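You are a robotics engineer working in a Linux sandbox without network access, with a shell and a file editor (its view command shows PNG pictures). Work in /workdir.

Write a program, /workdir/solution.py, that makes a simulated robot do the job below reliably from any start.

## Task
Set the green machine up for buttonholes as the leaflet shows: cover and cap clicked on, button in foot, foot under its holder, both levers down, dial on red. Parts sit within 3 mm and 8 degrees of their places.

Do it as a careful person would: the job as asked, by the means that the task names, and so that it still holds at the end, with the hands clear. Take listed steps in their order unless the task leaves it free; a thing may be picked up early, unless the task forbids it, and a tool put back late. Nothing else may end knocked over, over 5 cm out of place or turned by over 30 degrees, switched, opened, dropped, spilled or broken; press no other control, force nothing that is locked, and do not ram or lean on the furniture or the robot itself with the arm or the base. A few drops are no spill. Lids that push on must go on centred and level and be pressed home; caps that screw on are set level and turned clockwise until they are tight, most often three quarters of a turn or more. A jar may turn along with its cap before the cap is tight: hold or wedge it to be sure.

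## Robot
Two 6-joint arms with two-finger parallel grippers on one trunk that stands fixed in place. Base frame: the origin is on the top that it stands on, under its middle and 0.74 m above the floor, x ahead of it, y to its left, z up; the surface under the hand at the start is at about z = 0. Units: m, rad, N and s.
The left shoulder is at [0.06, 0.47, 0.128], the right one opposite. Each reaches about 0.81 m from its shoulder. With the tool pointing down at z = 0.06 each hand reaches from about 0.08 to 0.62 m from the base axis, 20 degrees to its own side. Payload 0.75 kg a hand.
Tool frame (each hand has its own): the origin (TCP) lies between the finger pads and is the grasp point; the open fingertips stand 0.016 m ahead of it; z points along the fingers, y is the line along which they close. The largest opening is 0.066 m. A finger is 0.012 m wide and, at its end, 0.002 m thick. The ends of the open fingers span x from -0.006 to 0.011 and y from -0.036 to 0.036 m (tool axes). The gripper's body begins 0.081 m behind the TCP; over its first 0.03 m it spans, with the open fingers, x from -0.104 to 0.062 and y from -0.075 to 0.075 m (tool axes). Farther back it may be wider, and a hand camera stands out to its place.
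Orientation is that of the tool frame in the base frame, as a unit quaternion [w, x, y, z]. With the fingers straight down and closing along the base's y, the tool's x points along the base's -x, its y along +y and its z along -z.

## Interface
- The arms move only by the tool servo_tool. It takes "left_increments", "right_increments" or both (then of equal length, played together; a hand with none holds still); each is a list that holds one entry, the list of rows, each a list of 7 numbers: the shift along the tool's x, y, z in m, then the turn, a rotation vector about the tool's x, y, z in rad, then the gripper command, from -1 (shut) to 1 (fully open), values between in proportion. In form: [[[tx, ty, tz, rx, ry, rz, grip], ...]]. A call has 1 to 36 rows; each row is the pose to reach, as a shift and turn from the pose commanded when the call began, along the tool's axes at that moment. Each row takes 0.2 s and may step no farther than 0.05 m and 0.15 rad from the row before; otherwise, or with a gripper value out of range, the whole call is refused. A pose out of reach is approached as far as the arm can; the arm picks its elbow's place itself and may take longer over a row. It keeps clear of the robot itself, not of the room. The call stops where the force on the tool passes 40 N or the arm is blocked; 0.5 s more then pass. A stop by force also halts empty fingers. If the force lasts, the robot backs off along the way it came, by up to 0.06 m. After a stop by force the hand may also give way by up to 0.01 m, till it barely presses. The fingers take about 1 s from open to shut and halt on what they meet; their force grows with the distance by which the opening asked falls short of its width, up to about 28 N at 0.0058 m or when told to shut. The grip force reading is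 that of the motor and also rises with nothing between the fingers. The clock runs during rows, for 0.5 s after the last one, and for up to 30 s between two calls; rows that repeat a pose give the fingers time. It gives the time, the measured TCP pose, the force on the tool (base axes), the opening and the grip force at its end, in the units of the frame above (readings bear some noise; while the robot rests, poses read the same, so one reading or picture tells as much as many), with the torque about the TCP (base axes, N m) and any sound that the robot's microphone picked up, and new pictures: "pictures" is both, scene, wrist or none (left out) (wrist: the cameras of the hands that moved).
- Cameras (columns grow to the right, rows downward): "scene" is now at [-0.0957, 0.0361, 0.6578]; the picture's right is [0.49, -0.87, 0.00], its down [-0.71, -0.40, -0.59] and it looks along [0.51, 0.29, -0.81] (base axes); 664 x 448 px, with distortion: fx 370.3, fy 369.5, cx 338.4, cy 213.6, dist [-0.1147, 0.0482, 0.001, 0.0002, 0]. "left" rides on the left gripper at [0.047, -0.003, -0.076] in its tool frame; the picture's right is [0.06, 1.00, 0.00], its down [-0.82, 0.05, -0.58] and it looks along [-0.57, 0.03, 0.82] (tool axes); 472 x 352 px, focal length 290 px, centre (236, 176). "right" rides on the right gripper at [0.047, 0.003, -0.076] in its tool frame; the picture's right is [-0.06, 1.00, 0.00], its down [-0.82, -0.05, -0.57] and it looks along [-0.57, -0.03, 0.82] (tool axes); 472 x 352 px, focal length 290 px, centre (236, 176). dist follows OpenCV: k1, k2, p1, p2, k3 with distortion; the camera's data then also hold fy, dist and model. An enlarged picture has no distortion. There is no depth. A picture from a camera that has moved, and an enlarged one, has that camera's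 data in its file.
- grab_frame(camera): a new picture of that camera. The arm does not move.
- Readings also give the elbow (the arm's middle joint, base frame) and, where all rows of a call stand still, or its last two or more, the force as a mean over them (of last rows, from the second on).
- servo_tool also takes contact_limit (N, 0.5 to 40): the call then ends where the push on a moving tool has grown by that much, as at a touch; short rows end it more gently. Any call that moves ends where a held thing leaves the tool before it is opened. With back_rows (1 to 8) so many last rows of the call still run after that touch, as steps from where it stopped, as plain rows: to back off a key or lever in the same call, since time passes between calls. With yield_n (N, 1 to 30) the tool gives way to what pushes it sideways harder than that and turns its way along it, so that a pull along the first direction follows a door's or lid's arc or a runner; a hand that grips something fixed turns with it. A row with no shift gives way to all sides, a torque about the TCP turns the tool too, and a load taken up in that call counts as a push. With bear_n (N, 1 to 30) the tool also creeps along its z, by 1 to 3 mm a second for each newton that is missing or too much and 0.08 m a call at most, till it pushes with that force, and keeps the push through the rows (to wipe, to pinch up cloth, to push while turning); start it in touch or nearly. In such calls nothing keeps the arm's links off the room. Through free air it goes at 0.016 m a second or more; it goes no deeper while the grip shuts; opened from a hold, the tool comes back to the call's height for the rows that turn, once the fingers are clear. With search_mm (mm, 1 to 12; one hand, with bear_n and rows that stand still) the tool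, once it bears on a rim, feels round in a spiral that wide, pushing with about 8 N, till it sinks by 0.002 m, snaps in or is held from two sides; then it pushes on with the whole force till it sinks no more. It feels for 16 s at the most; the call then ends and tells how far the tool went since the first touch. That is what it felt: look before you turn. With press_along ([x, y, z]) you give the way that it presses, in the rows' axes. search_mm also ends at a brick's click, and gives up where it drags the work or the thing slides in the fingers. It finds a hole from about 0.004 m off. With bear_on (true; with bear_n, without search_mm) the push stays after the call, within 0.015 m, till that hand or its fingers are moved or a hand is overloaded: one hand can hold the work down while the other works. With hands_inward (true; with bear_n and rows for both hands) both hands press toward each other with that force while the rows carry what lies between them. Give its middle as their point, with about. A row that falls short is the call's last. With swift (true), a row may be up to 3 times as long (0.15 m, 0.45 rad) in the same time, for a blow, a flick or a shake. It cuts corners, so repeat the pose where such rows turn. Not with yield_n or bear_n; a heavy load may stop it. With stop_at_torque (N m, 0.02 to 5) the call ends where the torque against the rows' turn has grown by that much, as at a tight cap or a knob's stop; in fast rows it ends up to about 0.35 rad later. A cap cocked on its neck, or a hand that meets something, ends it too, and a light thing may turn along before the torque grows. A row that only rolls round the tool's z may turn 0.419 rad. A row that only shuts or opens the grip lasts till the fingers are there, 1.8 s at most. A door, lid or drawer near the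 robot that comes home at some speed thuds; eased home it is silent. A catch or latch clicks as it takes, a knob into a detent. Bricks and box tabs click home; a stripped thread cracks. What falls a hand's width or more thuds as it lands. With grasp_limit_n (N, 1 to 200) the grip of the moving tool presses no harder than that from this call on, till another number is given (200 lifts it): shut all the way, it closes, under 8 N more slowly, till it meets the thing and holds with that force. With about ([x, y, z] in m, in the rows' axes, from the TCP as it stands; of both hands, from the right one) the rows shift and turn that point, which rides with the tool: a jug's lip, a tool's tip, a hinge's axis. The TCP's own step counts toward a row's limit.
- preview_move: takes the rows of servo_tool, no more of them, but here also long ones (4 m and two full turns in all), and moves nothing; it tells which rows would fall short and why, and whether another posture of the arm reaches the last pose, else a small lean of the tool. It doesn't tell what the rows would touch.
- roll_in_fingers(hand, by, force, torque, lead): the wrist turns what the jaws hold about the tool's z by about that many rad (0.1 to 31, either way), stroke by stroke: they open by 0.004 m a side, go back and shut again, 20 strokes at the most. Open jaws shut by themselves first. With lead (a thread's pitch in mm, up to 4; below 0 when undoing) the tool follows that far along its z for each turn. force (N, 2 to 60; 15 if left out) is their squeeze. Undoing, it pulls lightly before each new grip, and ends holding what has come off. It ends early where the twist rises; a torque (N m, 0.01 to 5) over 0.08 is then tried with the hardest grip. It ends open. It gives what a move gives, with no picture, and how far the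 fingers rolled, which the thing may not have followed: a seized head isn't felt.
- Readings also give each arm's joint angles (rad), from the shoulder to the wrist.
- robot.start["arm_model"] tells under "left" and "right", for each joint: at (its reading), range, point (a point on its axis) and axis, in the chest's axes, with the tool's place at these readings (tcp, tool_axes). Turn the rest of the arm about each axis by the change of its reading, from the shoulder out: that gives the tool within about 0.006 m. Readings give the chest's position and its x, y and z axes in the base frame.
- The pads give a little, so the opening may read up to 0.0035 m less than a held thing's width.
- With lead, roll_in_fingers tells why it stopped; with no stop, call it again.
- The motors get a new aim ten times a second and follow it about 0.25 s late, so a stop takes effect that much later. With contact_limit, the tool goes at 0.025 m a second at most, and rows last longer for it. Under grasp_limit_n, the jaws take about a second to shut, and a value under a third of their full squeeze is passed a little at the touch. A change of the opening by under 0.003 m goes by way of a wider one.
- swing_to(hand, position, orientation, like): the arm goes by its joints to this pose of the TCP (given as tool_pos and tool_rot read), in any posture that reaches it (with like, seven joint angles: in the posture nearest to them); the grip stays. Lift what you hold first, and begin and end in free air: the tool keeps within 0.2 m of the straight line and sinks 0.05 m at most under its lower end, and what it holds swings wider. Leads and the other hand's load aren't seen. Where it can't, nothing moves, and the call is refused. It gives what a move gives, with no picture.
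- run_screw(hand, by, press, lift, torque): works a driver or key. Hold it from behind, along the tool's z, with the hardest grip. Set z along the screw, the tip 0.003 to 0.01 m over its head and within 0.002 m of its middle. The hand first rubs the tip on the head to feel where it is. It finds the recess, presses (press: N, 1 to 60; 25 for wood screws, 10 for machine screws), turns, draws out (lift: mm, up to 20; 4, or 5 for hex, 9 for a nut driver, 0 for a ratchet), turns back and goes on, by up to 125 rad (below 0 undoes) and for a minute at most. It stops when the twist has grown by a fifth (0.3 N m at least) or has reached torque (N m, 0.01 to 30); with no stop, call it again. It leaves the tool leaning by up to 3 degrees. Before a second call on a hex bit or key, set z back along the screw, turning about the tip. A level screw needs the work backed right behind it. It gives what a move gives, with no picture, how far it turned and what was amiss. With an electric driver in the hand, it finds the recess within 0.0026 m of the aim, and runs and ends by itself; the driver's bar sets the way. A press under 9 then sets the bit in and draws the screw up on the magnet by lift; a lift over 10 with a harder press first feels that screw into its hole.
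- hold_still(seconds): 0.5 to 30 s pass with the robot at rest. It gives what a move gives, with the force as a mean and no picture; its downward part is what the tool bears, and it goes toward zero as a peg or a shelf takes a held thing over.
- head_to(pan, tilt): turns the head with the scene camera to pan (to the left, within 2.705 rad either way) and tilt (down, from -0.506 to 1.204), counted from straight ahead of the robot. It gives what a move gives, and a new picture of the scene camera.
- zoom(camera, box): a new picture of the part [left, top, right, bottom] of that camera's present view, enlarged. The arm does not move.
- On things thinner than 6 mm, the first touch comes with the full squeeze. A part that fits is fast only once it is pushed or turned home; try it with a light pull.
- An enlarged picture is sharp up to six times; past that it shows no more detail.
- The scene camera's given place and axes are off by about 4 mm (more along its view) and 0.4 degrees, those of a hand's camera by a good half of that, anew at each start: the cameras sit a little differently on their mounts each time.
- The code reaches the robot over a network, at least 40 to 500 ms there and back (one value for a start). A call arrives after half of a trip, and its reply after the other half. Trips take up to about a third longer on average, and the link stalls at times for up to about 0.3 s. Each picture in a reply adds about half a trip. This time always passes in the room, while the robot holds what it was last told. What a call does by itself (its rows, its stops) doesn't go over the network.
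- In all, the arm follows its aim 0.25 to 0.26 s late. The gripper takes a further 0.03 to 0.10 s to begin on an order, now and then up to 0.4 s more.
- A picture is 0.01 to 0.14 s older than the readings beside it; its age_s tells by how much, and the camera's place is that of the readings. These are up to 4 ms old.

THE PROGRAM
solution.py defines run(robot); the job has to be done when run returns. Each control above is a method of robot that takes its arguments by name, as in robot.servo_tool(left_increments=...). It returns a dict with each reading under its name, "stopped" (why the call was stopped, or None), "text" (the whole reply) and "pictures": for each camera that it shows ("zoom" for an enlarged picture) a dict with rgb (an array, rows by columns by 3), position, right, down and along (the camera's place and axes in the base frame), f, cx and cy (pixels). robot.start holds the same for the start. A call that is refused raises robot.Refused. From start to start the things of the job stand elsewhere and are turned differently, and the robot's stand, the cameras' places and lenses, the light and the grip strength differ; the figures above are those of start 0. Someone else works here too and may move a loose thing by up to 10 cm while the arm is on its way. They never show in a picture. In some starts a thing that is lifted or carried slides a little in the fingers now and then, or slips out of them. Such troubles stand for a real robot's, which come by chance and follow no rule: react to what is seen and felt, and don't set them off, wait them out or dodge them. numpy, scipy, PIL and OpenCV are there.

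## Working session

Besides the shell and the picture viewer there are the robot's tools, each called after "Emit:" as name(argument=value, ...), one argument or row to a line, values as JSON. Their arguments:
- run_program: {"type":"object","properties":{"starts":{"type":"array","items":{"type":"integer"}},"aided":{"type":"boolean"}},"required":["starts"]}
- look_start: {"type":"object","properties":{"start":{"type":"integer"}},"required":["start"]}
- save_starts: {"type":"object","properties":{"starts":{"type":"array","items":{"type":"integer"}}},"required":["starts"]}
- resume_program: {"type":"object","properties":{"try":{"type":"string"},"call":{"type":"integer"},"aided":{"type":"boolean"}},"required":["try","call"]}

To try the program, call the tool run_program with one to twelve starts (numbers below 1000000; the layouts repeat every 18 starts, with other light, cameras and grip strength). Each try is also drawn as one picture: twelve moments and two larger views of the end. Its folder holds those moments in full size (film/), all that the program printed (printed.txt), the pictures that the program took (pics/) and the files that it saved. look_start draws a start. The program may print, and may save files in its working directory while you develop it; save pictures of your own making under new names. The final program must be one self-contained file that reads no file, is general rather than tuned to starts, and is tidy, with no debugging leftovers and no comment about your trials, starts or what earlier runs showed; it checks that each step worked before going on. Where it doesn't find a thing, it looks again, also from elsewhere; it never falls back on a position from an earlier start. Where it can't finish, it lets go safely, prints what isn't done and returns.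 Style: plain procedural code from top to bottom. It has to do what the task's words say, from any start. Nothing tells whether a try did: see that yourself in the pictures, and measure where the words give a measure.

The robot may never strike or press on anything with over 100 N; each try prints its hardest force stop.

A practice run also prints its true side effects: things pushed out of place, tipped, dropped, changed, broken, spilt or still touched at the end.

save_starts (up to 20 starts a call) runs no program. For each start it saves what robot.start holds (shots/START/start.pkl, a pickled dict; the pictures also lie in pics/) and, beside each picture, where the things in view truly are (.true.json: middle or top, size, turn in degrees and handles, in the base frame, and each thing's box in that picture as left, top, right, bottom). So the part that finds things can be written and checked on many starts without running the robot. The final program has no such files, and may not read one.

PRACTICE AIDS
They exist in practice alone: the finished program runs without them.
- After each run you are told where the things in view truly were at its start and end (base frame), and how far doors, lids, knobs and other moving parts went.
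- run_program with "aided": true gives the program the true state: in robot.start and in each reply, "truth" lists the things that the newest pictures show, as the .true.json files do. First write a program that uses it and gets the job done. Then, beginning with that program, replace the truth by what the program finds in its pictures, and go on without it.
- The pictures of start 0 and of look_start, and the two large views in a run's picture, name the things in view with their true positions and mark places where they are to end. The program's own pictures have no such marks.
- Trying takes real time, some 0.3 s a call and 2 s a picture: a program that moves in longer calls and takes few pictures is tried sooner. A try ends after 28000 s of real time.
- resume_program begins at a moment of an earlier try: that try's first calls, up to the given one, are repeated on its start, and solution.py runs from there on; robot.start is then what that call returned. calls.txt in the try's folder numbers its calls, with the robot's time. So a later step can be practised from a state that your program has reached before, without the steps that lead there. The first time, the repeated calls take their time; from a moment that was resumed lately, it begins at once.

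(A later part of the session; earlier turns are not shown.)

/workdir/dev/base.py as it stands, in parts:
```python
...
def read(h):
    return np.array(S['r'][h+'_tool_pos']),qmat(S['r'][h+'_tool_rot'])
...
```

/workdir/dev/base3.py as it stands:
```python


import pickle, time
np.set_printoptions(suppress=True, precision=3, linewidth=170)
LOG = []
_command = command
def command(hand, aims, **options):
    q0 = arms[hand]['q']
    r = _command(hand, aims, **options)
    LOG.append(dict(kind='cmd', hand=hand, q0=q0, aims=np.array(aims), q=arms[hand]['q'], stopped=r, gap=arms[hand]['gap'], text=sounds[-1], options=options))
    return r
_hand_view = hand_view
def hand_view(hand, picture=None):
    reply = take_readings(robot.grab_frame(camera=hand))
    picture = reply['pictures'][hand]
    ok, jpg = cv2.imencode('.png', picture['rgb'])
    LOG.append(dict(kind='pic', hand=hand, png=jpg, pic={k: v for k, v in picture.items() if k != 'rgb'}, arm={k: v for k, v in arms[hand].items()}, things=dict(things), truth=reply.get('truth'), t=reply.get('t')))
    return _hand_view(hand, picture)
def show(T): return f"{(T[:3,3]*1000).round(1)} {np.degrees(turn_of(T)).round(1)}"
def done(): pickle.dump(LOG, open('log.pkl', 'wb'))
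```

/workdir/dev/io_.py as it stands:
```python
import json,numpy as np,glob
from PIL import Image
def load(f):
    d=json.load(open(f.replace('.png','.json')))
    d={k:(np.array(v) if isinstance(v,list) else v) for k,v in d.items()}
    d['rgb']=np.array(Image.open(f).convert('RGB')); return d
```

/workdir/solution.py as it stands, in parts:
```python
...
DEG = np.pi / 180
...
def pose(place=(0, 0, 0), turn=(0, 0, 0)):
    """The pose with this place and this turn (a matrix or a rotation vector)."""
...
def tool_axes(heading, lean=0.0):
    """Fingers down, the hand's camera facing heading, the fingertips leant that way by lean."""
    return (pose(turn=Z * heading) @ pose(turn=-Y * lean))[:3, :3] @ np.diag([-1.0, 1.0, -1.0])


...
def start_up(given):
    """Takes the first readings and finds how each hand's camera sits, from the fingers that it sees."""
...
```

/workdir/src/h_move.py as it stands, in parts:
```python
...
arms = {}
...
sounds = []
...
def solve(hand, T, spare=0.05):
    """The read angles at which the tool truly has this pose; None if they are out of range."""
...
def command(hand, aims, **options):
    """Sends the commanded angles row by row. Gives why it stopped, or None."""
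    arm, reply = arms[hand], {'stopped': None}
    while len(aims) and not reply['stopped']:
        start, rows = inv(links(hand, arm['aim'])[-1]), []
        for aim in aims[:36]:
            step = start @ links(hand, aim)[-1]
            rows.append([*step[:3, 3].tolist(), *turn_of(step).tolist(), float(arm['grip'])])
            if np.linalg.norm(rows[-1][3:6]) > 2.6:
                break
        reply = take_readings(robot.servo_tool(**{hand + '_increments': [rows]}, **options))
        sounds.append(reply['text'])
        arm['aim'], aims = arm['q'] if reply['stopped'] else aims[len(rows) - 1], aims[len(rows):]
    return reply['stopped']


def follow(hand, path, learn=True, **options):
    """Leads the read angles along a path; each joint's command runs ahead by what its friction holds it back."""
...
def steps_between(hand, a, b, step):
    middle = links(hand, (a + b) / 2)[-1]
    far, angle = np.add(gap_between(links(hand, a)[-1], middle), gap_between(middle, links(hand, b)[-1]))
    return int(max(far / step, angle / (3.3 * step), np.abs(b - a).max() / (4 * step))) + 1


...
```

Emit:
run_program(
  starts=[0,5,13,16],
  aided=true,
)

```text
start 0: the program crashed; ended at 77 s after 46 calls; force stops 0; side effects: none; picture: runs/010_start0/film.png
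truly, at the start (base frame, m): black bobbin basket middle [0.07, 0.141, 0.007], turned -141.0 degrees; plastic bobbin middle [0.296, 0.265, 0.006], turned 155.0 degrees; yellow buttonhole cam middle [0.256, 0.112, 0.008], turned -82.0 degrees; long spool spindle middle [0.238, 0.234, 0.045], turned 180.0 degrees; red felt washer middle [0.363, 0.36, 0.016], turned -81.0 degrees; silk reel middle [0.35, 0.494, 0.027], turned 57.0 degrees; grey sliding foot middle [0.218, 0.332, 0.005], turned 21.0 degrees; coat button middle [0.373, 0.299, 0.017], turned -81.0 degrees; smoked well cover middle [0.366, 0.203, 0.006], turned 17.0 degrees; reel cap middle [0.171, 0.206, 0.008], turned 29.0 degrees; green pattern dial middle [0.285, -0.162, 0.156], turned to -60.0 degrees (shut -60.0, open 60.0); small parts rest middle [0.363, 0.36, 0.01], turned -81.0 degrees; red trip lever middle [0.383, 0.057, 0.132], slid to 0.0 (shut 0.0, open 0.036); spare machine foot holder middle [0.353, 0.032, 0.114], slid to 0.0 (shut 0.0, open 0.009); buttonhole leaflet middle [0.577, 0.299, 0.133], turned -91.0 degrees; cream lifter lever middle [0.326, -0.038, 0.153], turned to 0.0 degrees (shut 0.0, open 55.0)
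truly, at the end (base frame, m): black bobbin basket middle [0.07, 0.141, 0.007], turned -141.0 degrees; yellow buttonhole cam middle [0.256, 0.112, 0.008], turned -82.0 degrees; red felt washer middle [0.363, 0.36, 0.016], turned -81.0 degrees; silk reel middle [0.35, 0.494, 0.027], turned 57.0 degrees; grey sliding foot middle [0.218, 0.332, 0.005], turned 21.0 degrees; coat button middle [0.373, 0.299, 0.017], turned -81.0 degrees; smoked well cover middle [0.366, 0.203, 0.006], turned 17.0 degrees; cream lifter lever middle [0.326, -0.038, 0.153], turned to 0.0 degrees (shut 0.0, open 55.0); spare machine foot holder middle [0.353, 0.032, 0.114], slid to 0.0 (shut 0.0, open 0.009); red trip lever middle [0.383, 0.057, 0.132], slid to 0.0 (shut 0.0, open 0.036); green pattern dial middle [0.285, -0.162, 0.156], turned to -60.0 degrees (shut -60.0, open 60.0); small parts rest middle [0.363, 0.36, 0.01], turned -81.0 degrees; buttonhole leaflet middle [0.577, 0.299, 0.133], turned -91.0 degrees
truly, parts that move: green pattern dial turns from -60 (shut) to 60 (open) degrees: -60 at the start, -60 to -60 on the way, -60 at the end; red trip lever slides from 0 (shut) to 36 (open) mm: 0 at the start, 0 to 0 on the way, 0 at the end; spare machine foot holder slides from 0 (shut) to 9 (open) mm: 0 at the start, 0 to 0 on the way, 0 at the end; cream lifter lever turns from 0 (shut) to 55 (open) degrees: 0 at the start, 0 to 0 on the way, 0 at the end
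l 0 3.9 7 2.69 met 0.92 [8.7 3.9] [-1.9 -0.5  0.2  2.5  1.4  0.7]
l 1 1.3 7 1.74 met 0.81 [4.  0.9] [-2.1 -0.4  0.6  2.4  1.   1.1]
l 2 3.2 7 1.87 met 0.91 [3.4 0.8] [-2.1 -0.6  0.6  3.2  1.   0.7]
l 3 6.0 3 0.18 met 0.85 [3.5 0.8] [-1.9 -0.7  1.1  3.6  0.2  1.2]
l 4 2.5 7 3.80 met 0.00 [0. 0.] [-1.9 -0.7  1.1  3.6  0.2  1.2]
Traceback (most recent call last):
  File "solution.py", line 1187, in run
    go(hand, T); e0 = gap_between(tool_pose(hand), T)[0]; n1 = len(LOG); settle(hand, T)
    ~~^^^^^^^^^
  File "solution.py", line 1037, in go
    travel(hand, goal)
    ~~~~~~^^^^^^^^^^^^
  File "solution.py", line 1024, in travel
    if follow(hand, list(np.array([np.interp(shares, marks, angles) for angles in np.transpose(way)]).T)):
       ~~~~~~^^^^^^^^^^^^^^^^^^^^^^^^^^^^^^^^^^^^^^^^^^^^^^^^^^^^^^^^^^^^^^^^^^^^^^^^^^^^^^^^^^^^^^^^^^^^
  File "solution.py", line 892, in follow
    stopped = command(hand, aims + aims[-1:], **options)
  File "solution.py", line 1154, in command
    r = _command(hand, aims, **options)
  File "solution.py", line 872, in command
    reply = take_readings(robot.servo_tool(**{hand + '_increments': [rows]}, **options))
                          ~~~~~~~~~~~~~~~~^^^^^^^^^^^^^^^^^^^^^^^^^^^^^^^^^^^^^^^^^^^^^
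Refused: row 26 steps farther than a row can; nothing moved

start 5: the program crashed; ended at 12 s after 3 calls; force stops 0; side effects: none; picture: runs/010_start5/film.png
truly, at the start (base frame, m): black bobbin basket middle [0.221, 0.449, 0.007], turned 30.0 degrees; plastic bobbin middle [0.396, 0.292, 0.006], turned -3.0 degrees; yellow buttonhole cam middle [0.451, 0.206, 0.008], turned 123.0 degrees; long spool spindle middle [0.156, 0.309, 0.045], turned -55.0 degrees; red felt washer middle [0.396, 0.41, 0.016], turned -99.0 degrees; silk reel middle [0.244, 0.326, 0.027], turned 147.0 degrees; grey sliding foot middle [0.319, 0.23, 0.005], turned 4.0 degrees; coat button middle [0.386, 0.349, 0.017], turned -99.0 degrees; smoked well cover middle [0.092, 0.079, 0.006], turned -34.0 degrees; reel cap middle [0.098, 0.312, 0.008], turned -91.0 degrees; red trip lever middle [0.433, 0.107, 0.132], slid to 0.0 (shut 0.0, open 0.036); green pattern dial middle [0.335, -0.112, 0.156], turned to -60.0 degrees (shut -60.0, open 60.0); spare machine foot holder middle [0.403, 0.082, 0.114], slid to 0.0 (shut 0.0, open 0.009); small parts rest middle [0.396, 0.41, 0.01], turned -99.0 degrees; cream lifter lever middle [0.376, 0.012, 0.153], turned to 0.0 degrees (shut 0.0, open 55.0)
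truly, at the end (base frame, m): black bobbin basket middle [0.221, 0.449, 0.007], turned 30.0 degrees; plastic bobbin middle [0.396, 0.292, 0.006], turned -3.0 degrees; yellow buttonhole cam middle [0.451, 0.206, 0.008], turned 123.0 degrees; long spool spindle middle [0.156, 0.309, 0.045], turned -55.0 degrees; red felt washer middle [0.396, 0.41, 0.016], turned -99.0 degrees; silk reel middle [0.244, 0.326, 0.027], turned 147.0 degrees; grey sliding foot middle [0.319, 0.23, 0.005], turned 4.0 degrees; coat button middle [0.386, 0.349, 0.017], turned -99.0 degrees; smoked well cover middle [0.092, 0.079, 0.006], turned -34.0 degrees; reel cap middle [0.098, 0.312, 0.008], turned -91.0 degrees; red trip lever middle [0.433, 0.107, 0.132], slid to 0.0 (shut 0.0, open 0.036); spare machine foot holder middle [0.403, 0.082, 0.114], slid to 0.0 (shut 0.0, open 0.009); cream lifter lever middle [0.376, 0.012, 0.153], turned to 0.0 degrees (shut 0.0, open 55.0); green pattern dial middle [0.335, -0.112, 0.156], turned to -60.0 degrees (shut -60.0, open 60.0); small parts rest middle [0.396, 0.41, 0.01], turned -99.0 degrees; buttonhole leaflet middle [0.609, 0.354, 0.133], turned -89.0 degrees
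truly, parts that move: red trip lever slides from 0 (shut) to 36 (open) mm: 0 at the start, 0 to 0 on the way, 0 at the end; green pattern dial turns from -60 (shut) to 60 (open) degrees: -60 at the start, -60 to -60 on the way, -60 at the end; spare machine foot holder slides from 0 (shut) to 9 (open) mm: 0 at the start, 0 to 0 on the way, 0 at the end; cream lifter lever turns from 0 (shut) to 55 (open) degrees: 0 at the start, 0 to 0 on the way, 0 at the end
Traceback (most recent call last):
  File "solution.py", line 1187, in run
    go(hand, T); e0 = gap_between(tool_pose(hand), T)[0]; n1 = len(LOG); settle(hand, T)
    ~~^^^^^^^^^
  File "solution.py", line 1037, in go
    travel(hand, goal)
    ~~~~~~^^^^^^^^^^^^
  File "solution.py", line 1024, in travel
    if follow(hand, list(np.array([np.interp(shares, marks, angles) for angles in np.transpose(way)]).T)):
       ~~~~~~^^^^^^^^^^^^^^^^^^^^^^^^^^^^^^^^^^^^^^^^^^^^^^^^^^^^^^^^^^^^^^^^^^^^^^^^^^^^^^^^^^^^^^^^^^^^
  File "solution.py", line 892, in follow
    stopped = command(hand, aims + aims[-1:], **options)
  File "solution.py", line 1154, in command
    r = _command(hand, aims, **options)
  File "solution.py", line 872, in command
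    reply = take_readings(robot.servo_tool(**{hand + '_increments': [rows]}, **options))
                          ~~~~~~~~~~~~~~~~^^^^^^^^^^^^^^^^^^^^^^^^^^^^^^^^^^^^^^^^^^^^^
Refused: row 7 steps farther than a row can; nothing moved

start 13: the program ran to its end; ended at 371 s after 252 calls; force stops 0; side effects: none; picture: runs/010_start13/film.png
truly, at the start (base frame, m): black bobbin basket middle [0.173, 0.315, 0.007], turned 40.0 degrees; plastic bobbin middle [0.284, 0.388, 0.006], turned 81.0 degrees; yellow buttonhole cam middle [0.044, 0.322, 0.008], turned 32.0 degrees; long spool spindle middle [0.335, 0.472, 0.045], turned -157.0 degrees; red felt washer middle [0.373, 0.333, 0.016], turned -80.0 degrees; silk reel middle [0.237, 0.321, 0.027], turned 94.0 degrees; grey sliding foot middle [0.203, 0.114, 0.005], turned 91.0 degrees; coat button middle [0.384, 0.272, 0.017], turned -80.0 degrees; smoked well cover middle [0.363, 0.161, 0.006], turned 11.0 degrees; reel cap middle [0.185, 0.211, 0.008], turned -101.0 degrees; green pattern dial middle [0.285, -0.162, 0.156], turned to -60.0 degrees (shut -60.0, open 60.0); red trip lever middle [0.383, 0.057, 0.132], slid to 0.0 (shut 0.0, open 0.036); spare machine foot holder middle [0.353, 0.032, 0.114], slid to 0.0 (shut 0.0, open 0.009); small parts rest middle [0.373, 0.333, 0.01], turned -80.0 degrees; buttonhole leaflet middle [0.554, 0.278, 0.133], turned -90.0 degrees; cream lifter lever middle [0.326, -0.038, 0.153], turned to 0.0 degrees (shut 0.0, open 55.0)
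truly, at the end (base frame, m): black bobbin basket middle [0.173, 0.315, 0.007], turned 40.0 degrees; plastic bobbin middle [0.284, 0.388, 0.006], turned 81.0 degrees; yellow buttonhole cam middle [0.044, 0.322, 0.008], turned 32.0 degrees; long spool spindle middle [0.335, 0.472, 0.045], turned -157.0 degrees; red felt washer middle [0.373, 0.333, 0.016], turned -80.0 degrees; silk reel middle [0.237, 0.321, 0.027], turned 94.0 degrees; grey sliding foot middle [0.203, 0.114, 0.005], turned 91.0 degrees; coat button middle [0.384, 0.272, 0.017], turned -80.0 degrees; smoked well cover middle [0.363, 0.161, 0.006], turned 11.0 degrees; reel cap middle [0.185, 0.211, 0.008], turned -101.0 degrees; cream lifter lever middle [0.326, -0.038, 0.153], turned to 0.0 degrees (shut 0.0, open 55.0); green pattern dial middle [0.285, -0.162, 0.156], turned to -60.0 degrees (shut -60.0, open 60.0); spare machine foot holder middle [0.353, 0.032, 0.114], slid to 0.0 (shut 0.0, open 0.009); red trip lever middle [0.383, 0.057, 0.132], slid to 0.0 (shut 0.0, open 0.036); small parts rest middle [0.373, 0.333, 0.01], turned -80.0 degrees; buttonhole leaflet middle [0.554, 0.278, 0.133], turned -90.0 degrees
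truly, parts that move: green pattern dial turns from -60 (shut) to 60 (open) degrees: -60 at the start, -60 to -60 on the way, -60 at the end; red trip lever slides from 0 (shut) to 36 (open) mm: 0 at the start, 0 to 0 on the way, 0 at the end; spare machine foot holder slides from 0 (shut) to 9 (open) mm: 0 at the start, 0 to 0 on the way, 0 at the end; cream lifter lever turns from 0 (shut) to 55 (open) degrees: 0 at the start, 0 to 0 on the way, 0 at the end
l 0 3.4 7 2.68 met 0.00 [0. 0.] [0. 0. 0. 0. 0. 0.]
l 1 1.1 7 1.42 met 0.94 [10.7  1.5] [-0.9 -0.6 -0.  -1.3  0.3 -0.6]
l 2 2.2 7 0.80 met 0.91 [1.2 0.9] [-0.9 -1.   0.6 -0.7 -0.3 -0.4]
l 3 1.9 7 1.20 met 0.82 [3.7 0.6] [-0.7 -0.8  0.8 -0.5 -0.7  0.1]
l 4 1.7 3 0.29 met 0.00 [0. 0.] [-0.7 -0.8  0.8 -0.5 -0.7  0.1]
l 5 4.0 7 0.25 met 0.57 [2.9 0.7] [-0.6 -0.8  0.7 -0.4 -1.2  0.3]
l 6 1.3 7 2.34 met 0.91 [3.2 1. ] [-0.5 -1.1  1.2 -1.2 -1.1 -0. ]
l 7 1.7 7 3.71 met 0.85 [1.3 0.5] [-0.6 -1.1  1.6 -0.8 -1.2  0.1]
l 8 3.3 7 1.27 met 0.89 [1.7 0.4] [-0.6 -1.1  1.4 -0.8 -1.4  0.1]
l 9 5.4 7 2.99 met 0.91 [2.5 0.7] [-0.6 -1.1  1.5 -1.1 -0.9  0.4]
l 10 3.5 7 1.57 met 0.78 [5.9 1.1] [-0.5 -1.4  1.2 -0.6 -1.3  0.4]
l 11 4.4 7 2.80 met 0.83 [5.1 0.7] [-0.5 -1.2  1.6 -0.7 -1.2  0.1]
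l 12 3.4 7 0.39 met 0.92 [2.3 0.4] [-0.6 -1.2  1.4 -0.7 -1.4  0.1]
l 13 2.2 7 1.72 met 0.93 [0.4 0.1] [-0.6 -1.2  1.4 -0.7 -1.3 -0. ]
r 0 6.0 7 1.34 met 0.90 [10.9  1.7] [ 0.6 -0.6 -0.6  0.3 -0.   0.9]
r 1 4.9 7 1.68 met 0.87 [5.5 3. ] [ 1.1  1.  -1.6 -2.1  0.6  2.8]
r 2 3.4 7 1.28 met 0.86 [0.3 0.3] [ 1.1  0.9 -1.6 -2.   0.6  3.1]
r 3 5.6 7 1.00 met 0.87 [2.3 0.4] [ 1.2  1.1 -1.3 -2.1  0.6  3.6]
r 4 4.9 7 1.00 met 0.00 [0. 0.] [ 1.2  1.1 -1.3 -2.1  0.6  3.6]
r 5 7.1 4 0.24 met 0.82 [1.3 0.1] [ 1.4  1.  -1.1 -2.2  0.5  3.9]
r 6 3.6 7 1.69 met 0.88 [3.  0.5] [ 1.4  0.9 -1.3 -2.6  0.6  3.8]
r 7 2.7 4 0.25 met 0.87 [1.6 0.6] [ 1.3  1.  -1.3 -2.3  0.6  3.4]
r 8 3.0 7 0.62 met 0.89 [1.5 0.3] [ 1.4  0.9 -1.4 -2.5  0.6  3.2]
r 9 2.9 7 1.18 met 0.85 [1.3 0.3] [ 1.4  1.2 -1.6 -2.4  0.8  3.4]
r 10 2.1 7 1.02 met 0.89 [2.8 0.6] [ 1.3  1.1 -1.8 -2.7  0.6  2.8]
r 11 7.5 7 1.12 met 0.90 [4.3 0.9] [ 1.3  0.9 -1.1 -2.1  0.5  3.5]
r 12 2.0 7 2.84 met 0.92 [1.6 0.3] [ 1.4  0.7 -1.1 -2.4  0.6  3.6]
r 13 1.9 7 1.72 met 0.85 [1.  0.3] [ 1.3  0.8 -1.2 -2.1  0.5  3.6]

start 16: the program crashed; ended at 12 s after 3 calls; force stops 0; side effects: none; picture: runs/010_start16/film.png
truly, at the start (base frame, m): black bobbin basket middle [0.245, 0.124, 0.007], turned 70.0 degrees; plastic bobbin middle [0.348, 0.215, 0.006], turned -46.0 degrees; yellow buttonhole cam middle [0.08, 0.19, 0.008], turned -3.0 degrees; long spool spindle middle [0.281, 0.392, 0.045], turned -23.0 degrees; red felt washer middle [0.432, 0.317, 0.016], turned -90.0 degrees; silk reel middle [0.199, 0.046, 0.027], turned 84.0 degrees; grey sliding foot middle [0.184, 0.437, 0.005], turned -8.0 degrees; coat button middle [0.432, 0.254, 0.017], turned -90.0 degrees; smoked well cover middle [0.156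, 0.19, 0.006], turned -83.0 degrees; reel cap middle [0.183, -0.018, 0.008], turned 8.0 degrees; green pattern dial middle [0.335, -0.162, 0.156], turned to -60.0 degrees (shut -60.0, open 60.0); small parts rest middle [0.432, 0.317, 0.01], turned -90.0 degrees; red trip lever middle [0.433, 0.057, 0.132], slid to 0.0 (shut 0.0, open 0.036); spare machine foot holder middle [0.403, 0.032, 0.114], slid to 0.0 (shut 0.0, open 0.009); buttonhole leaflet middle [0.6, 0.285, 0.133], turned -98.0 degrees
truly, at the end (base frame, m): black bobbin basket middle [0.245, 0.124, 0.007], turned 70.0 degrees; plastic bobbin middle [0.348, 0.215, 0.006], turned -46.0 degrees; yellow buttonhole cam middle [0.08, 0.19, 0.008], turned -3.0 degrees; long spool spindle middle [0.281, 0.392, 0.045], turned -23.0 degrees; red felt washer middle [0.432, 0.317, 0.016], turned -90.0 degrees; silk reel middle [0.199, 0.046, 0.027], turned 84.0 degrees; grey sliding foot middle [0.184, 0.437, 0.005], turned -8.0 degrees; coat button middle [0.432, 0.254, 0.017], turned -90.0 degrees; smoked well cover middle [0.156, 0.19, 0.006], turned -83.0 degrees; reel cap middle [0.183, -0.018, 0.008], turned 8.0 degrees; red trip lever middle [0.433, 0.057, 0.132], slid to 0.0 (shut 0.0, open 0.036); spare machine foot holder middle [0.403, 0.032, 0.114], slid to 0.0 (shut 0.0, open 0.009); cream lifter lever middle [0.376, -0.038, 0.153], turned to 0.0 degrees (shut 0.0, open 55.0); small parts rest middle [0.432, 0.317, 0.01], turned -90.0 degrees; buttonhole leaflet middle [0.6, 0.285, 0.133], turned -98.0 degrees; green pattern dial middle [0.335, -0.162, 0.156], turned to -60.0 degrees (shut -60.0, open 60.0)
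truly, parts that move: green pattern dial turns from -60 (shut) to 60 (open) degrees: -60 at the start, -60 to -60 on the way, -60 at the end; red trip lever slides from 0 (shut) to 36 (open) mm: 0 at the start, 0 to 0 on the way, 0 at the end; spare machine foot holder slides from 0 (shut) to 9 (open) mm: 0 at the start, 0 to 0 on the way, 0 at the end; cream lifter lever turns from 0 (shut) to 55 (open) degrees: 0 at the start, 0 to 0 on the way, 0 at the end
Traceback (most recent call last):
  File "solution.py", line 1187, in run
    go(hand, T); e0 = gap_between(tool_pose(hand), T)[0]; n1 = len(LOG); settle(hand, T)
    ~~^^^^^^^^^
  File "solution.py", line 1037, in go
    travel(hand, goal)
    ~~~~~~^^^^^^^^^^^^
  File "solution.py", line 1024, in travel
    if follow(hand, list(np.array([np.interp(shares, marks, angles) for angles in np.transpose(way)]).T)):
       ~~~~~~^^^^^^^^^^^^^^^^^^^^^^^^^^^^^^^^^^^^^^^^^^^^^^^^^^^^^^^^^^^^^^^^^^^^^^^^^^^^^^^^^^^^^^^^^^^^
  File "solution.py", line 892, in follow
    stopped = command(hand, aims + aims[-1:], **options)
  File "solution.py", line 1154, in command
    r = _command(hand, aims, **options)
  File "solution.py", line 872, in command
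    reply = take_readings(robot.servo_tool(**{hand + '_increments': [rows]}, **options))
                          ~~~~~~~~~~~~~~~~^^^^^^^^^^^^^^^^^^^^^^^^^^^^^^^^^^^^^^^^^^^^^
Refused: row 7 steps farther than a row can; nothing moved
```

```bash
cd /workdir/dev && cat > an3.py <<'E'
from dv import *
np.set_printoptions(precision=1,linewidth=200,suppress=True,floatmode='fixed')
L=pickle.load(open('../runs/010_start13/log.pkl','rb'))
n=0
for e in L[:52]:
    if e['kind']=='pic': print('---'); continue
    print(len(e['aims']),'dq',' '.join(f'{x:7.1f}' for x in (e['q']-e['q0'])*1000),'| lag',' '.join(f'{x:6.1f}' for x in (e['q']-e['aims'][-1])*1000))
E
python an3.py
```

```text
42 dq  -764.7   107.4   761.9   868.8 -1268.9  2407.0 | lag   -3.2   12.9    1.9    7.5    5.1   -6.7
3 dq     8.0    12.4   -11.4    -5.2     3.2    10.0 | lag   -4.4   -2.7   12.6   14.4    0.3  -11.0
3 dq     0.1    -0.2    -5.9    -7.0     0.1     7.0 | lag   -1.5   14.0    8.2   12.8    6.5   -5.7
3 dq     0.3    -0.4     0.2     3.0    -2.7    -5.0 | lag    0.2   16.7   -2.2    8.9    5.9   -2.9
3 dq    -0.2    -0.5     2.0    -5.0     0.1     0.0 | lag    1.8   16.8   -6.0    9.2   -0.9   -2.7
2 dq    -1.0    -0.4     1.0     0.3     4.7     0.0 | lag    2.3   16.5   -7.2    4.3    2.1   -2.4
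3 dq    -5.4    -0.8     7.3    11.0    -0.1    -9.0 | lag   -3.2   -3.7   -1.0   11.5    9.3  -11.1
3 dq     3.6     4.7    -3.1    -6.3    -3.6     2.0 | lag   -6.4   -2.3   11.3   14.3    9.7  -12.4
---
32 dq    64.0    92.4  -295.0  -444.6   297.4 -2808.0 | lag   -6.2   -0.4    9.5    9.2    1.2   -2.6
3 dq     2.1    -0.3     0.0    -1.4     3.2     3.0 | lag   -4.0   18.4   -2.7    1.3    3.6    0.6
3 dq    -4.1    -0.5     0.5     6.9    -0.9     0.0 | lag    0.5   21.6   -5.5    1.3   11.2    0.6
3 dq     2.5    -1.7     1.0    -2.0    -5.4    -5.0 | lag   -5.5   21.0   -5.7    7.7    7.2   -0.3
3 dq    -2.9     2.7     2.3     5.4     0.8     9.0 | lag   -1.7    1.6   -3.6    5.1    0.5   -5.1
3 dq     1.6    -0.3    -5.6    -5.0     5.7    -9.0 | lag   -6.0   22.7    6.0    6.5    3.0   -2.0
3 dq     1.4    -5.0     5.1     2.8    -4.0    -2.0 | lag   -5.1   21.6   -4.1    6.6    5.8   -8.9
3 dq    -0.4    -0.1     0.2     1.8    -1.8     5.0 | lag   -1.2   -1.7    7.7   11.5   -0.2   -8.3
---
7 dq    33.5  -172.5   332.8   136.2  -351.3   112.0 | lag   -4.7   19.6   -9.0    5.2   12.1  -10.9
3 dq     0.2     2.3    10.6     2.1   -15.3     9.0 | lag   -0.6   -3.5   -3.3    5.8    3.1   -4.5
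3 dq    -0.8    -4.5    -2.3    -3.2     7.8    -9.0 | lag   -0.3   15.5   12.8    9.4   -2.0   -4.6
3 dq    -0.4     4.0    -5.4     6.5     6.1     2.0 | lag   -0.9   -3.7   10.9    9.9    3.0   -7.7
3 dq    -0.6     0.5     4.3     3.6    -1.5    -5.0 | lag   -6.0   -3.4   -0.9   19.0    8.4  -13.3
3 dq     3.4     0.1    -3.3   -16.9    -5.1    17.0 | lag   -4.5   -3.0    9.9   10.2    6.6   -2.6
3 dq    -0.1    -2.1     0.0     5.0     3.0    -9.0 | lag    1.7   13.8   -1.8    4.4    4.3    2.3
3 dq    -4.2     1.3     0.6     4.8    -0.2   -10.0 | lag    0.2   -4.0   -3.8    4.9    7.7   -5.3
---
11 dq   -51.9   405.2  -936.8  -140.1   559.1   192.0 | lag   -0.6   -3.1   14.9   11.9   -2.3   -2.6
3 dq    -0.1     0.8   -15.4    -8.0    13.2     2.0 | lag   -5.4   15.5    4.4    5.6    4.3    7.1
3 dq     0.3    -0.0     8.6     7.0    -8.4    -9.0 | lag   -6.6   19.3   -5.7    4.8    6.5    6.0
3 dq     0.3    -0.5     8.3     0.2    -0.4     0.0 | lag   -7.6   22.6    0.7    7.2    2.1   -4.4
3 dq     1.9    -0.6    -5.0    -1.7     7.3     7.0 | lag   -6.6   23.2    7.5    6.9    6.6   -0.0
3 dq    -4.4    -1.1    -5.3     1.4    -4.9   -12.0 | lag   -3.4   22.7    3.6    5.4    8.9   -0.8
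3 dq     4.0     2.4     7.6     0.2    -6.6     8.0 | lag   -5.5   -1.2    1.7    7.8    2.5   -2.2
3 dq     0.3    -0.3    -8.6    -1.8     7.6     0.0 | lag   -2.0   24.2    2.2    7.3    7.8    1.5
---
28 dq  -136.6   -31.6   598.2   517.8  -111.0  2125.0 | lag    2.6   22.0   -4.9   -0.5    4.5    3.1
3 dq    -4.6     6.4     3.3     7.4     4.9   -11.0 | lag    1.9    0.9   -3.1    1.0    2.1   -0.1
3 dq     2.0    -0.5     0.0    -5.0     2.3    12.0 | lag   -4.1   23.6    4.1    3.8    3.9    3.7
3 dq    -1.8    -0.7    -3.2     4.7    -0.1    -8.0 | lag    1.5   24.5    4.4    2.1    7.7    4.5
---
32 dq   571.3  -296.5    43.8 -1126.1  -139.9  -899.0 | lag   -6.1   17.5   -6.0   11.7    6.8   -7.0
3 dq     4.3     0.8     8.9   -12.9    -3.0    10.0 | lag   -3.9   -5.3    0.1    6.7   -0.5   -5.9
3 dq    -3.0     7.0    -1.6     9.7     3.4    -5.0 | lag    0.9   -4.5   10.0    6.8   -2.3    0.5
3 dq     0.2    -3.4    -4.7    -0.0     3.0     0.0 | lag   -4.3   14.9    9.8   12.9   -0.4   -9.9
3 dq    -0.4     1.9    -4.5    -3.0    -0.9     2.0 | lag   -5.8   -5.2    5.1   14.9    7.8  -12.6
3 dq     0.9     3.9    -1.0    -3.7    -6.1     5.0 | lag   -6.3   -1.9   -5.6   12.8    2.6   -9.6
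3 dq     2.9    -0.5     7.1    -2.3     4.0    -4.0 | lag   -3.4   17.6   -5.9    2.3   -1.5   -0.4
3 dq    -4.1    -3.0    -2.1     7.8     1.9     2.0 | lag   -0.3   17.3    9.1    5.2   -0.8   -8.6
---
16 dq  -392.4   268.3  -341.0   547.8   311.8 -1691.0 | lag    0.8    3.1    4.0    4.4    1.1    2.7
3 dq    -2.1    -0.3    -0.1     2.0     4.1    -2.0 | lag   -0.3   22.1  -11.2    5.6    9.0    3.8
```

```bash
cd /workdir && python - <<'E'
s=open('src/h_move.py').read()
s=s.replace('''    arm, reply = arms[hand], {'stopped': None}
    while''','''    arm, reply = arms[hand], {'stopped': None}
    aims = [a + (b - a) * (k + 1) / count for a, b in zip([arm['aim']] + aims, aims)
            for count in [steps_between(hand, a, b, 0.043)] for k in range(count)]
    while''')
open('src/h_move.py','w').write(s)
E
cat > dev/t.py <<'E'
def run(given):
  try:
    start_up(given); hand='left'; arm=arms[hand]
    q=solve(hand,pose([0.28,0.06,0.2],tool_axes(np.pi,-35*DEG)))
    follow(hand,list(np.linspace(arm['q'],q,30)[1:]))
    def rep(tag,aims,**k):
        q0=arm['q']; a0=arm['aim']; command(hand,aims,**k)
        print(tag.ljust(8),' '.join(f'{x:6.1f}' for x in (arm['q']-q0)*1000),'| lag',' '.join(f'{x:6.1f}' for x in (arm['q']-arm['aim'])*1000))
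    for k in range(3): rep('hold',[arm['aim']]*3)
    for j in range(6):
        for d in (30,-30,-30,30):
            e=np.eye(6)[j]*d/1000; rep(f'j{j+1} {d}',[arm['aim']+e*k/4 for k in (1,2,3,4,4)])
        rep('hold',[arm['aim']]*3)
    for j in (1,2):
        for d in (20,-20,20,-20):
            e=np.eye(6)[j]*d/1000; rep(f'fast{j+1} {d}',[arm['aim']+e]*2)
    print(sounds[-1])
  finally: done()
E
cat src/[a-y]_*.py dev/base3.py dev/t.py > solution.py
```

```text
(no output)
```

Emit:
run_program(
  starts=[13],
  aided=true,
)

```text
start 13: the program ran to its end; ended at 65 s after 43 calls; force stops 1, the hardest at 53 N; side effects: none; picture: runs/011_start13/film.png
truly, at the start (base frame, m): black bobbin basket middle [0.173, 0.315, 0.007], turned 40.0 degrees; plastic bobbin middle [0.284, 0.388, 0.006], turned 81.0 degrees; yellow buttonhole cam middle [0.044, 0.322, 0.008], turned 32.0 degrees; long spool spindle middle [0.335, 0.472, 0.045], turned -157.0 degrees; red felt washer middle [0.373, 0.333, 0.016], turned -80.0 degrees; silk reel middle [0.237, 0.321, 0.027], turned 94.0 degrees; grey sliding foot middle [0.203, 0.114, 0.005], turned 91.0 degrees; coat button middle [0.384, 0.272, 0.017], turned -80.0 degrees; smoked well cover middle [0.363, 0.161, 0.006], turned 11.0 degrees; reel cap middle [0.185, 0.211, 0.008], turned -101.0 degrees; green pattern dial middle [0.285, -0.162, 0.156], turned to -60.0 degrees (shut -60.0, open 60.0); red trip lever middle [0.383, 0.057, 0.132], slid to 0.0 (shut 0.0, open 0.036); spare machine foot holder middle [0.353, 0.032, 0.114], slid to 0.0 (shut 0.0, open 0.009); small parts rest middle [0.373, 0.333, 0.01], turned -80.0 degrees; buttonhole leaflet middle [0.554, 0.278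, 0.133], turned -90.0 degrees; cream lifter lever middle [0.326, -0.038, 0.153], turned to 0.0 degrees (shut 0.0, open 55.0)
truly, at the end (base frame, m): black bobbin basket middle [0.173, 0.315, 0.007], turned 40.0 degrees; plastic bobbin middle [0.284, 0.388, 0.006], turned 81.0 degrees; yellow buttonhole cam middle [0.044, 0.322, 0.008], turned 32.0 degrees; long spool spindle middle [0.335, 0.472, 0.045], turned -157.0 degrees; red felt washer middle [0.373, 0.333, 0.016], turned -80.0 degrees; silk reel middle [0.237, 0.321, 0.027], turned 94.0 degrees; grey sliding foot middle [0.203, 0.114, 0.005], turned 91.0 degrees; coat button middle [0.384, 0.272, 0.017], turned -80.0 degrees; smoked well cover middle [0.363, 0.161, 0.006], turned 11.0 degrees; reel cap middle [0.185, 0.211, 0.008], turned -101.0 degrees; red trip lever middle [0.383, 0.057, 0.132], slid to 0.0 (shut 0.0, open 0.036); spare machine foot holder middle [0.353, 0.032, 0.114], slid to 0.0 (shut 0.0, open 0.009); cream lifter lever middle [0.326, -0.038, 0.153], turned to 0.0 degrees (shut 0.0, open 55.0); green pattern dial middle [0.285, -0.162, 0.156], turned to -60.0 degrees (shut -60.0, open 60.0); buttonhole leaflet middle [0.554, 0.278, 0.133], turned -90.0 degrees; small parts rest middle [0.373, 0.333, 0.01], turned -80.0 degrees
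truly, parts that move: green pattern dial turns from -60 (shut) to 60 (open) degrees: -60 at the start, -60 to -60 on the way, -60 at the end; red trip lever slides from 0 (shut) to 36 (open) mm: 0 at the start, 0 to 0 on the way, 0 at the end; spare machine foot holder slides from 0 (shut) to 9 (open) mm: 0 at the start, 0 to 0 on the way, 0 at the end; cream lifter lever turns from 0 (shut) to 55 (open) degrees: 0 at the start, 0 to 0 on the way, 0 at the end
.8   -2.0 | lag    1.2    0.6   -3.9   -2.3    1.0   -4.0
j5 -30      0.1   -0.0    0.3   -0.0   -6.7   -2.0 | lag    1.3    0.6   -3.6   -2.4   24.3   -6.0
j5 30      -0.4   -2.4    4.4    2.1    0.3   -3.0 | lag    1.0   -1.8    0.9   -0.3   -5.4   -9.0
hold        0.1   -0.1    0.1   -0.0    0.2    0.0 | lag    1.1   -2.0    1.0   -0.3   -5.2   -9.0
j6 30       0.3    0.2   -0.4    3.2    1.6   23.0 | lag    1.4   -1.8    0.6    3.0   -3.6  -16.0
j6 -30      1.1    0.4   -1.9   -5.4    1.8   -9.0 | lag    2.4   -1.4   -1.3   -2.4   -1.8    5.0
j6 -30     -2.4    1.4   -0.5   -0.3    3.1  -32.0 | lag    0.1   -0.0   -1.9   -2.7    1.4    3.0
j6 30       0.7    0.0   -0.5    0.4   -0.4   13.0 | lag    0.8    0.0   -2.4   -2.3    1.0  -14.0
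hold       -0.0    0.7   -0.3    0.1   -0.6    3.0 | lag    0.7    0.7   -2.7   -2.2    0.4  -11.0
fast2 20   -3.4    4.8   -5.9    6.6    6.5   -5.0 | lag   -2.6  -14.5   -8.6    4.3    6.8  -16.0
fast2 -20    2.1   -1.5    0.2   -4.1   -0.1    9.0 | lag   -0.6    4.0   -8.4    0.3    6.7   -7.0
fast2 20   -0.1   -0.1    0.3    0.2   -0.5    0.0 | lag   -0.7  -16.1   -8.1    0.5    6.2   -7.0
fast2 -20    0.3    0.1   -0.1   -0.9   -0.1    0.0 | lag   -0.4    4.0   -8.2   -0.4    6.1   -7.0
fast3 20    0.9   -5.5    9.0    1.0   -7.7   -6.0 | lag    0.5   -1.5  -19.2    0.6   -1.6  -13.0
fast3 -20    0.6    0.3   -1.2   -1.1    0.5    9.0 | lag    1.1   -1.2   -0.3   -0.5   -1.1   -4.0
fast3 20   -2.2   -3.5    8.3    7.8   -7.8   -9.0 | lag   -1.1   -4.7  -12.0    7.3   -8.9  -13.0
fast3 -20    2.1    0.2   -2.6   -4.7    1.2   11.0 | lag    1.0   -4.5    5.4    2.5   -7.7   -2.0
t: 65.2
left_tool_pos: [0.3088, 0.0975, 0.2248]
left_tool_rot: [0.002, 0.943, 0.122, 0.31]
left_ft_force: [-4.6, 13.9, -4.5]
left_torque: [-0.19, -0.22, -0.17]
left_finger_gap: 0.0647
left_grip_force: 0.0
left_joint angles: [1.243, 0.171, 0.0, 1.491, -0.63, 1.375, -1.55]
left_elbow: [0.0951, 0.366, 0.4128]
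right_tool_pos: [0.3007, -0.4697, 0.3248]
right_tool_rot: [-0.008, -0.002, 1.0, 0.002]
right_ft_force: [-0.5, 0.2, 0.3]
right_torque: [-0.03, 0.02, -0.04]
right_finger_gap: 0.0661
right_grip_force: 0.1
right_joint angles: [-0.002, -0.332, 0.0, 1.585, 0.003, 1.904, -0.003]
right_elbow: [0.0189, -0.47, 0.431]
left joints allow a turn about the tool's z of: [1.396, -4.538]
chest position: [-0.0002, 0.0001, 0.128]
chest axes: [[1.0, 0.0, 0.0], [0.0, 1.0, 0.0], [0.0, 0.0, 1.0]]
head pan, tilt: [0.312, 1.087]
stops so far: 1, the hardest at 53 N
```

```bash
cd /workdir && sed -i 's/pose(\[0.28,0.06,0.2\],tool_axes(np.pi,-35\*DEG))/pose([0.22,0.16,0.27],tool_axes(-0.3,10*DEG))/; /print(sounds/d' dev/t.py && cat src/[a-y]_*.py dev/base3.py dev/t.py > solution.py; head -12 runs/011_start13/printed.txt
```

```text
hold       -0.0   -0.8    0.3   -3.1   -0.9    0.0 | lag   -0.0   -0.8    0.3   -3.1   -0.9    0.0
hold       -0.6   -0.4    1.3    2.0   -0.4    0.0 | lag   -0.7   -1.2    1.6   -1.1   -1.3    0.0
hold        0.3    0.7   -0.4    0.6    0.4    0.0 | lag   -0.4   -0.5    1.1   -0.5   -0.9    0.0
j1 30       2.7    0.4   -3.2   -7.0    0.1    8.0 | lag  -27.7   -0.1   -2.1   -7.5   -0.8    8.0
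j1 -30      0.7   -0.5    0.0   -1.8   -0.2   -1.0 | lag    3.0   -0.6   -2.1   -9.3   -0.9    7.0
j1 -30     -4.3    0.1    0.3    6.5    2.6  -11.0 | lag   28.7   -0.6   -1.8   -2.8    1.7   -4.0
j1 30      -0.3    0.9   -1.2    0.4    0.2    0.0 | lag   -1.6    0.4   -3.0   -2.5    1.9   -4.0
hold        0.3   -0.1   -0.1   -0.6   -0.1    2.0 | lag   -1.2    0.3   -3.1   -3.1    1.7   -2.0
j2 30      -3.1    7.4   -9.8    3.5   10.2   -9.0 | lag   -4.4  -22.3  -12.9    0.5   12.0  -11.0
j2 -30      2.5   -1.7    0.6   -5.0   -1.2    9.0 | lag   -1.9    6.0  -12.3   -4.5   10.8   -2.0
j2 -30      1.9  -17.9    6.6    2.1  -16.4   -2.0 | lag    0.0   18.1   -5.7   -2.4   -5.6   -4.0
j2 30      -0.3    3.2   -2.0    2.9    0.4   -3.0 | lag   -0.3   -8.7   -7.7    0.5   -5.1   -7.0
```

Emit:
run_program(
  starts=[13],
  aided=true,
)

```text
start 13: the program ran to its end; ended at 64 s after 42 calls; force stops 0; side effects: none; picture: runs/012_start13/film.png
truly, at the start (base frame, m): black bobbin basket middle [0.173, 0.315, 0.007], turned 40.0 degrees; plastic bobbin middle [0.284, 0.388, 0.006], turned 81.0 degrees; yellow buttonhole cam middle [0.044, 0.322, 0.008], turned 32.0 degrees; long spool spindle middle [0.335, 0.472, 0.045], turned -157.0 degrees; red felt washer middle [0.373, 0.333, 0.016], turned -80.0 degrees; silk reel middle [0.237, 0.321, 0.027], turned 94.0 degrees; grey sliding foot middle [0.203, 0.114, 0.005], turned 91.0 degrees; coat button middle [0.384, 0.272, 0.017], turned -80.0 degrees; smoked well cover middle [0.363, 0.161, 0.006], turned 11.0 degrees; reel cap middle [0.185, 0.211, 0.008], turned -101.0 degrees; green pattern dial middle [0.285, -0.162, 0.156], turned to -60.0 degrees (shut -60.0, open 60.0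); red trip lever middle [0.383, 0.057, 0.132], slid to 0.0 (shut 0.0, open 0.036); spare machine foot holder middle [0.353, 0.032, 0.114], slid to 0.0 (shut 0.0, open 0.009); small parts rest middle [0.373, 0.333, 0.01], turned -80.0 degrees; buttonhole leaflet middle [0.554, 0.278, 0.133], turned -90.0 degrees; cream lifter lever middle [0.326, -0.038, 0.153], turned to 0.0 degrees (shut 0.0, open 55.0)
truly, at the end (base frame, m): black bobbin basket middle [0.173, 0.315, 0.007], turned 40.0 degrees; plastic bobbin middle [0.284, 0.388, 0.006], turned 81.0 degrees; yellow buttonhole cam middle [0.044, 0.322, 0.008], turned 32.0 degrees; long spool spindle middle [0.335, 0.472, 0.045], turned -157.0 degrees; red felt washer middle [0.373, 0.333, 0.016], turned -80.0 degrees; silk reel middle [0.237, 0.321, 0.027], turned 94.0 degrees; grey sliding foot middle [0.203, 0.114, 0.005], turned 91.0 degrees; coat button middle [0.384, 0.272, 0.017], turned -80.0 degrees; smoked well cover middle [0.363, 0.161, 0.006], turned 11.0 degrees; reel cap middle [0.185, 0.211, 0.008], turned -101.0 degrees; red trip lever middle [0.383, 0.057, 0.132], slid to 0.0 (shut 0.0, open 0.036); spare machine foot holder middle [0.353, 0.032, 0.114], slid to 0.0 (shut 0.0, open 0.009); cream lifter lever middle [0.326, -0.038, 0.153], turned to 0.0 degrees (shut 0.0, open 55.0); green pattern dial middle [0.285, -0.162, 0.156], turned to -60.0 degrees (shut -60.0, open 60.0); small parts rest middle [0.373, 0.333, 0.01], turned -80.0 degrees; buttonhole leaflet middle [0.554, 0.278, 0.133], turned -90.0 degrees
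truly, parts that move: green pattern dial turns from -60 (shut) to 60 (open) degrees: -60 at the start, -60 to -60 on the way, -60 at the end; red trip lever slides from 0 (shut) to 36 (open) mm: 0 at the start, 0 to 0 on the way, 0 at the end; spare machine foot holder slides from 0 (shut) to 9 (open) mm: 0 at the start, 0 to 0 on the way, 0 at the end; cream lifter lever turns from 0 (shut) to 55 (open) degrees: 0 at the start, 0 to 0 on the way, 0 at the end
   6.8    1.7   -1.2
j3 30       0.1    0.2   15.7    0.1   -0.3    0.0 | lag   -3.5   -0.3   -4.8    6.9    1.5   -1.2
hold       -0.1   -0.2    1.3   -0.0   -0.4    0.0 | lag   -3.7   -0.5   -3.6    6.8    1.1   -1.2
j4 30      -0.2   -0.1    2.9   27.9   -0.0    2.0 | lag   -3.8   -0.6   -0.7    4.8    1.0    0.8
j4 -30     -0.5    1.2    0.4  -24.3    0.7   -2.0 | lag   -4.3    0.6   -0.4   10.5    1.8   -1.2
j4 -30     -0.9    0.8   -0.2  -27.3    2.4   -5.0 | lag   -5.2    1.4   -0.6   13.1    4.1   -6.2
j4 30       0.3   -0.3    0.3   17.2   -2.7    1.0 | lag   -4.9    1.2   -0.3    0.3    1.5   -5.2
hold       -0.5    0.1    0.3    1.7    0.1    0.0 | lag   -5.4    1.3   -0.0    2.0    1.6   -5.2
j5 30       0.2   -0.1    0.3    5.1   27.2    0.0 | lag   -5.2    1.2    0.2    7.1   -1.2   -5.2
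j5 -30      1.9    0.1    0.3   -0.1  -25.8    0.0 | lag   -3.3    1.3    0.6    7.0    3.0   -5.2
j5 -30     -0.3   -0.1    0.5    1.8  -25.6    2.0 | lag   -3.6    1.2    1.0    8.7    7.4   -3.2
j5 30      -0.0    0.0    0.1    0.1   16.7    0.0 | lag   -3.6    1.2    1.2    8.9   -5.9   -3.2
hold        0.0    0.4    0.8   -0.1    3.3    0.0 | lag   -3.6    1.6    2.0    8.8   -2.6   -3.2
j6 30       0.3   -0.0    0.0   -3.8    4.0   26.0 | lag   -3.3    1.6    2.0    5.0    1.4   -7.2
j6 -30      0.0    0.2    0.1   -0.0   -0.0  -22.0 | lag   -3.3    1.8    2.2    5.0    1.4    0.8
j6 -30      0.1   -0.2   -0.2    0.1    1.0  -34.0 | lag   -3.2    1.6    2.0    5.1    2.4   -3.2
j6 30       0.2   -0.2    0.3    0.1   -0.7   28.0 | lag   -3.0    1.4    2.2    5.2    1.7   -5.2
hold       -0.0   -0.2   -0.1    0.0    0.0    0.0 | lag   -3.0    1.3    2.1    5.2    1.7   -5.2
fast2 20   -1.1   14.8   -0.3    1.4    0.9    2.0 | lag   -4.0   -3.9    1.8    6.6    2.6   -3.2
fast2 -20    0.7   -1.4   -0.6   -1.6    1.8    0.0 | lag   -3.3   14.7    1.2    5.0    4.4   -3.2
fast2 20    1.2    0.7    0.1   -0.5   -0.3    0.0 | lag   -2.2   -4.7    1.3    4.6    4.1   -3.2
fast2 -20   -0.4   -2.9    0.2    0.9   -1.3    0.0 | lag   -2.6   12.5    1.5    5.4    2.7   -3.2
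fast3 20   -0.4   -2.1   15.1   -0.4   -0.3    0.0 | lag   -3.1   10.3   -3.3    5.1    2.5   -3.2
fast3 -20    0.3   -1.1   -7.9    2.3    0.0    0.0 | lag   -2.7    9.2    8.7    7.3    2.5   -3.2
fast3 20    1.9    0.6    5.4   -2.1   -0.1    2.0 | lag   -0.8    9.9   -5.9    5.3    2.4   -1.2
fast3 -20   -0.4   -0.0   -4.8   -0.3    0.2    0.0 | lag   -1.2    9.8    9.4    5.0    2.6   -1.2
```

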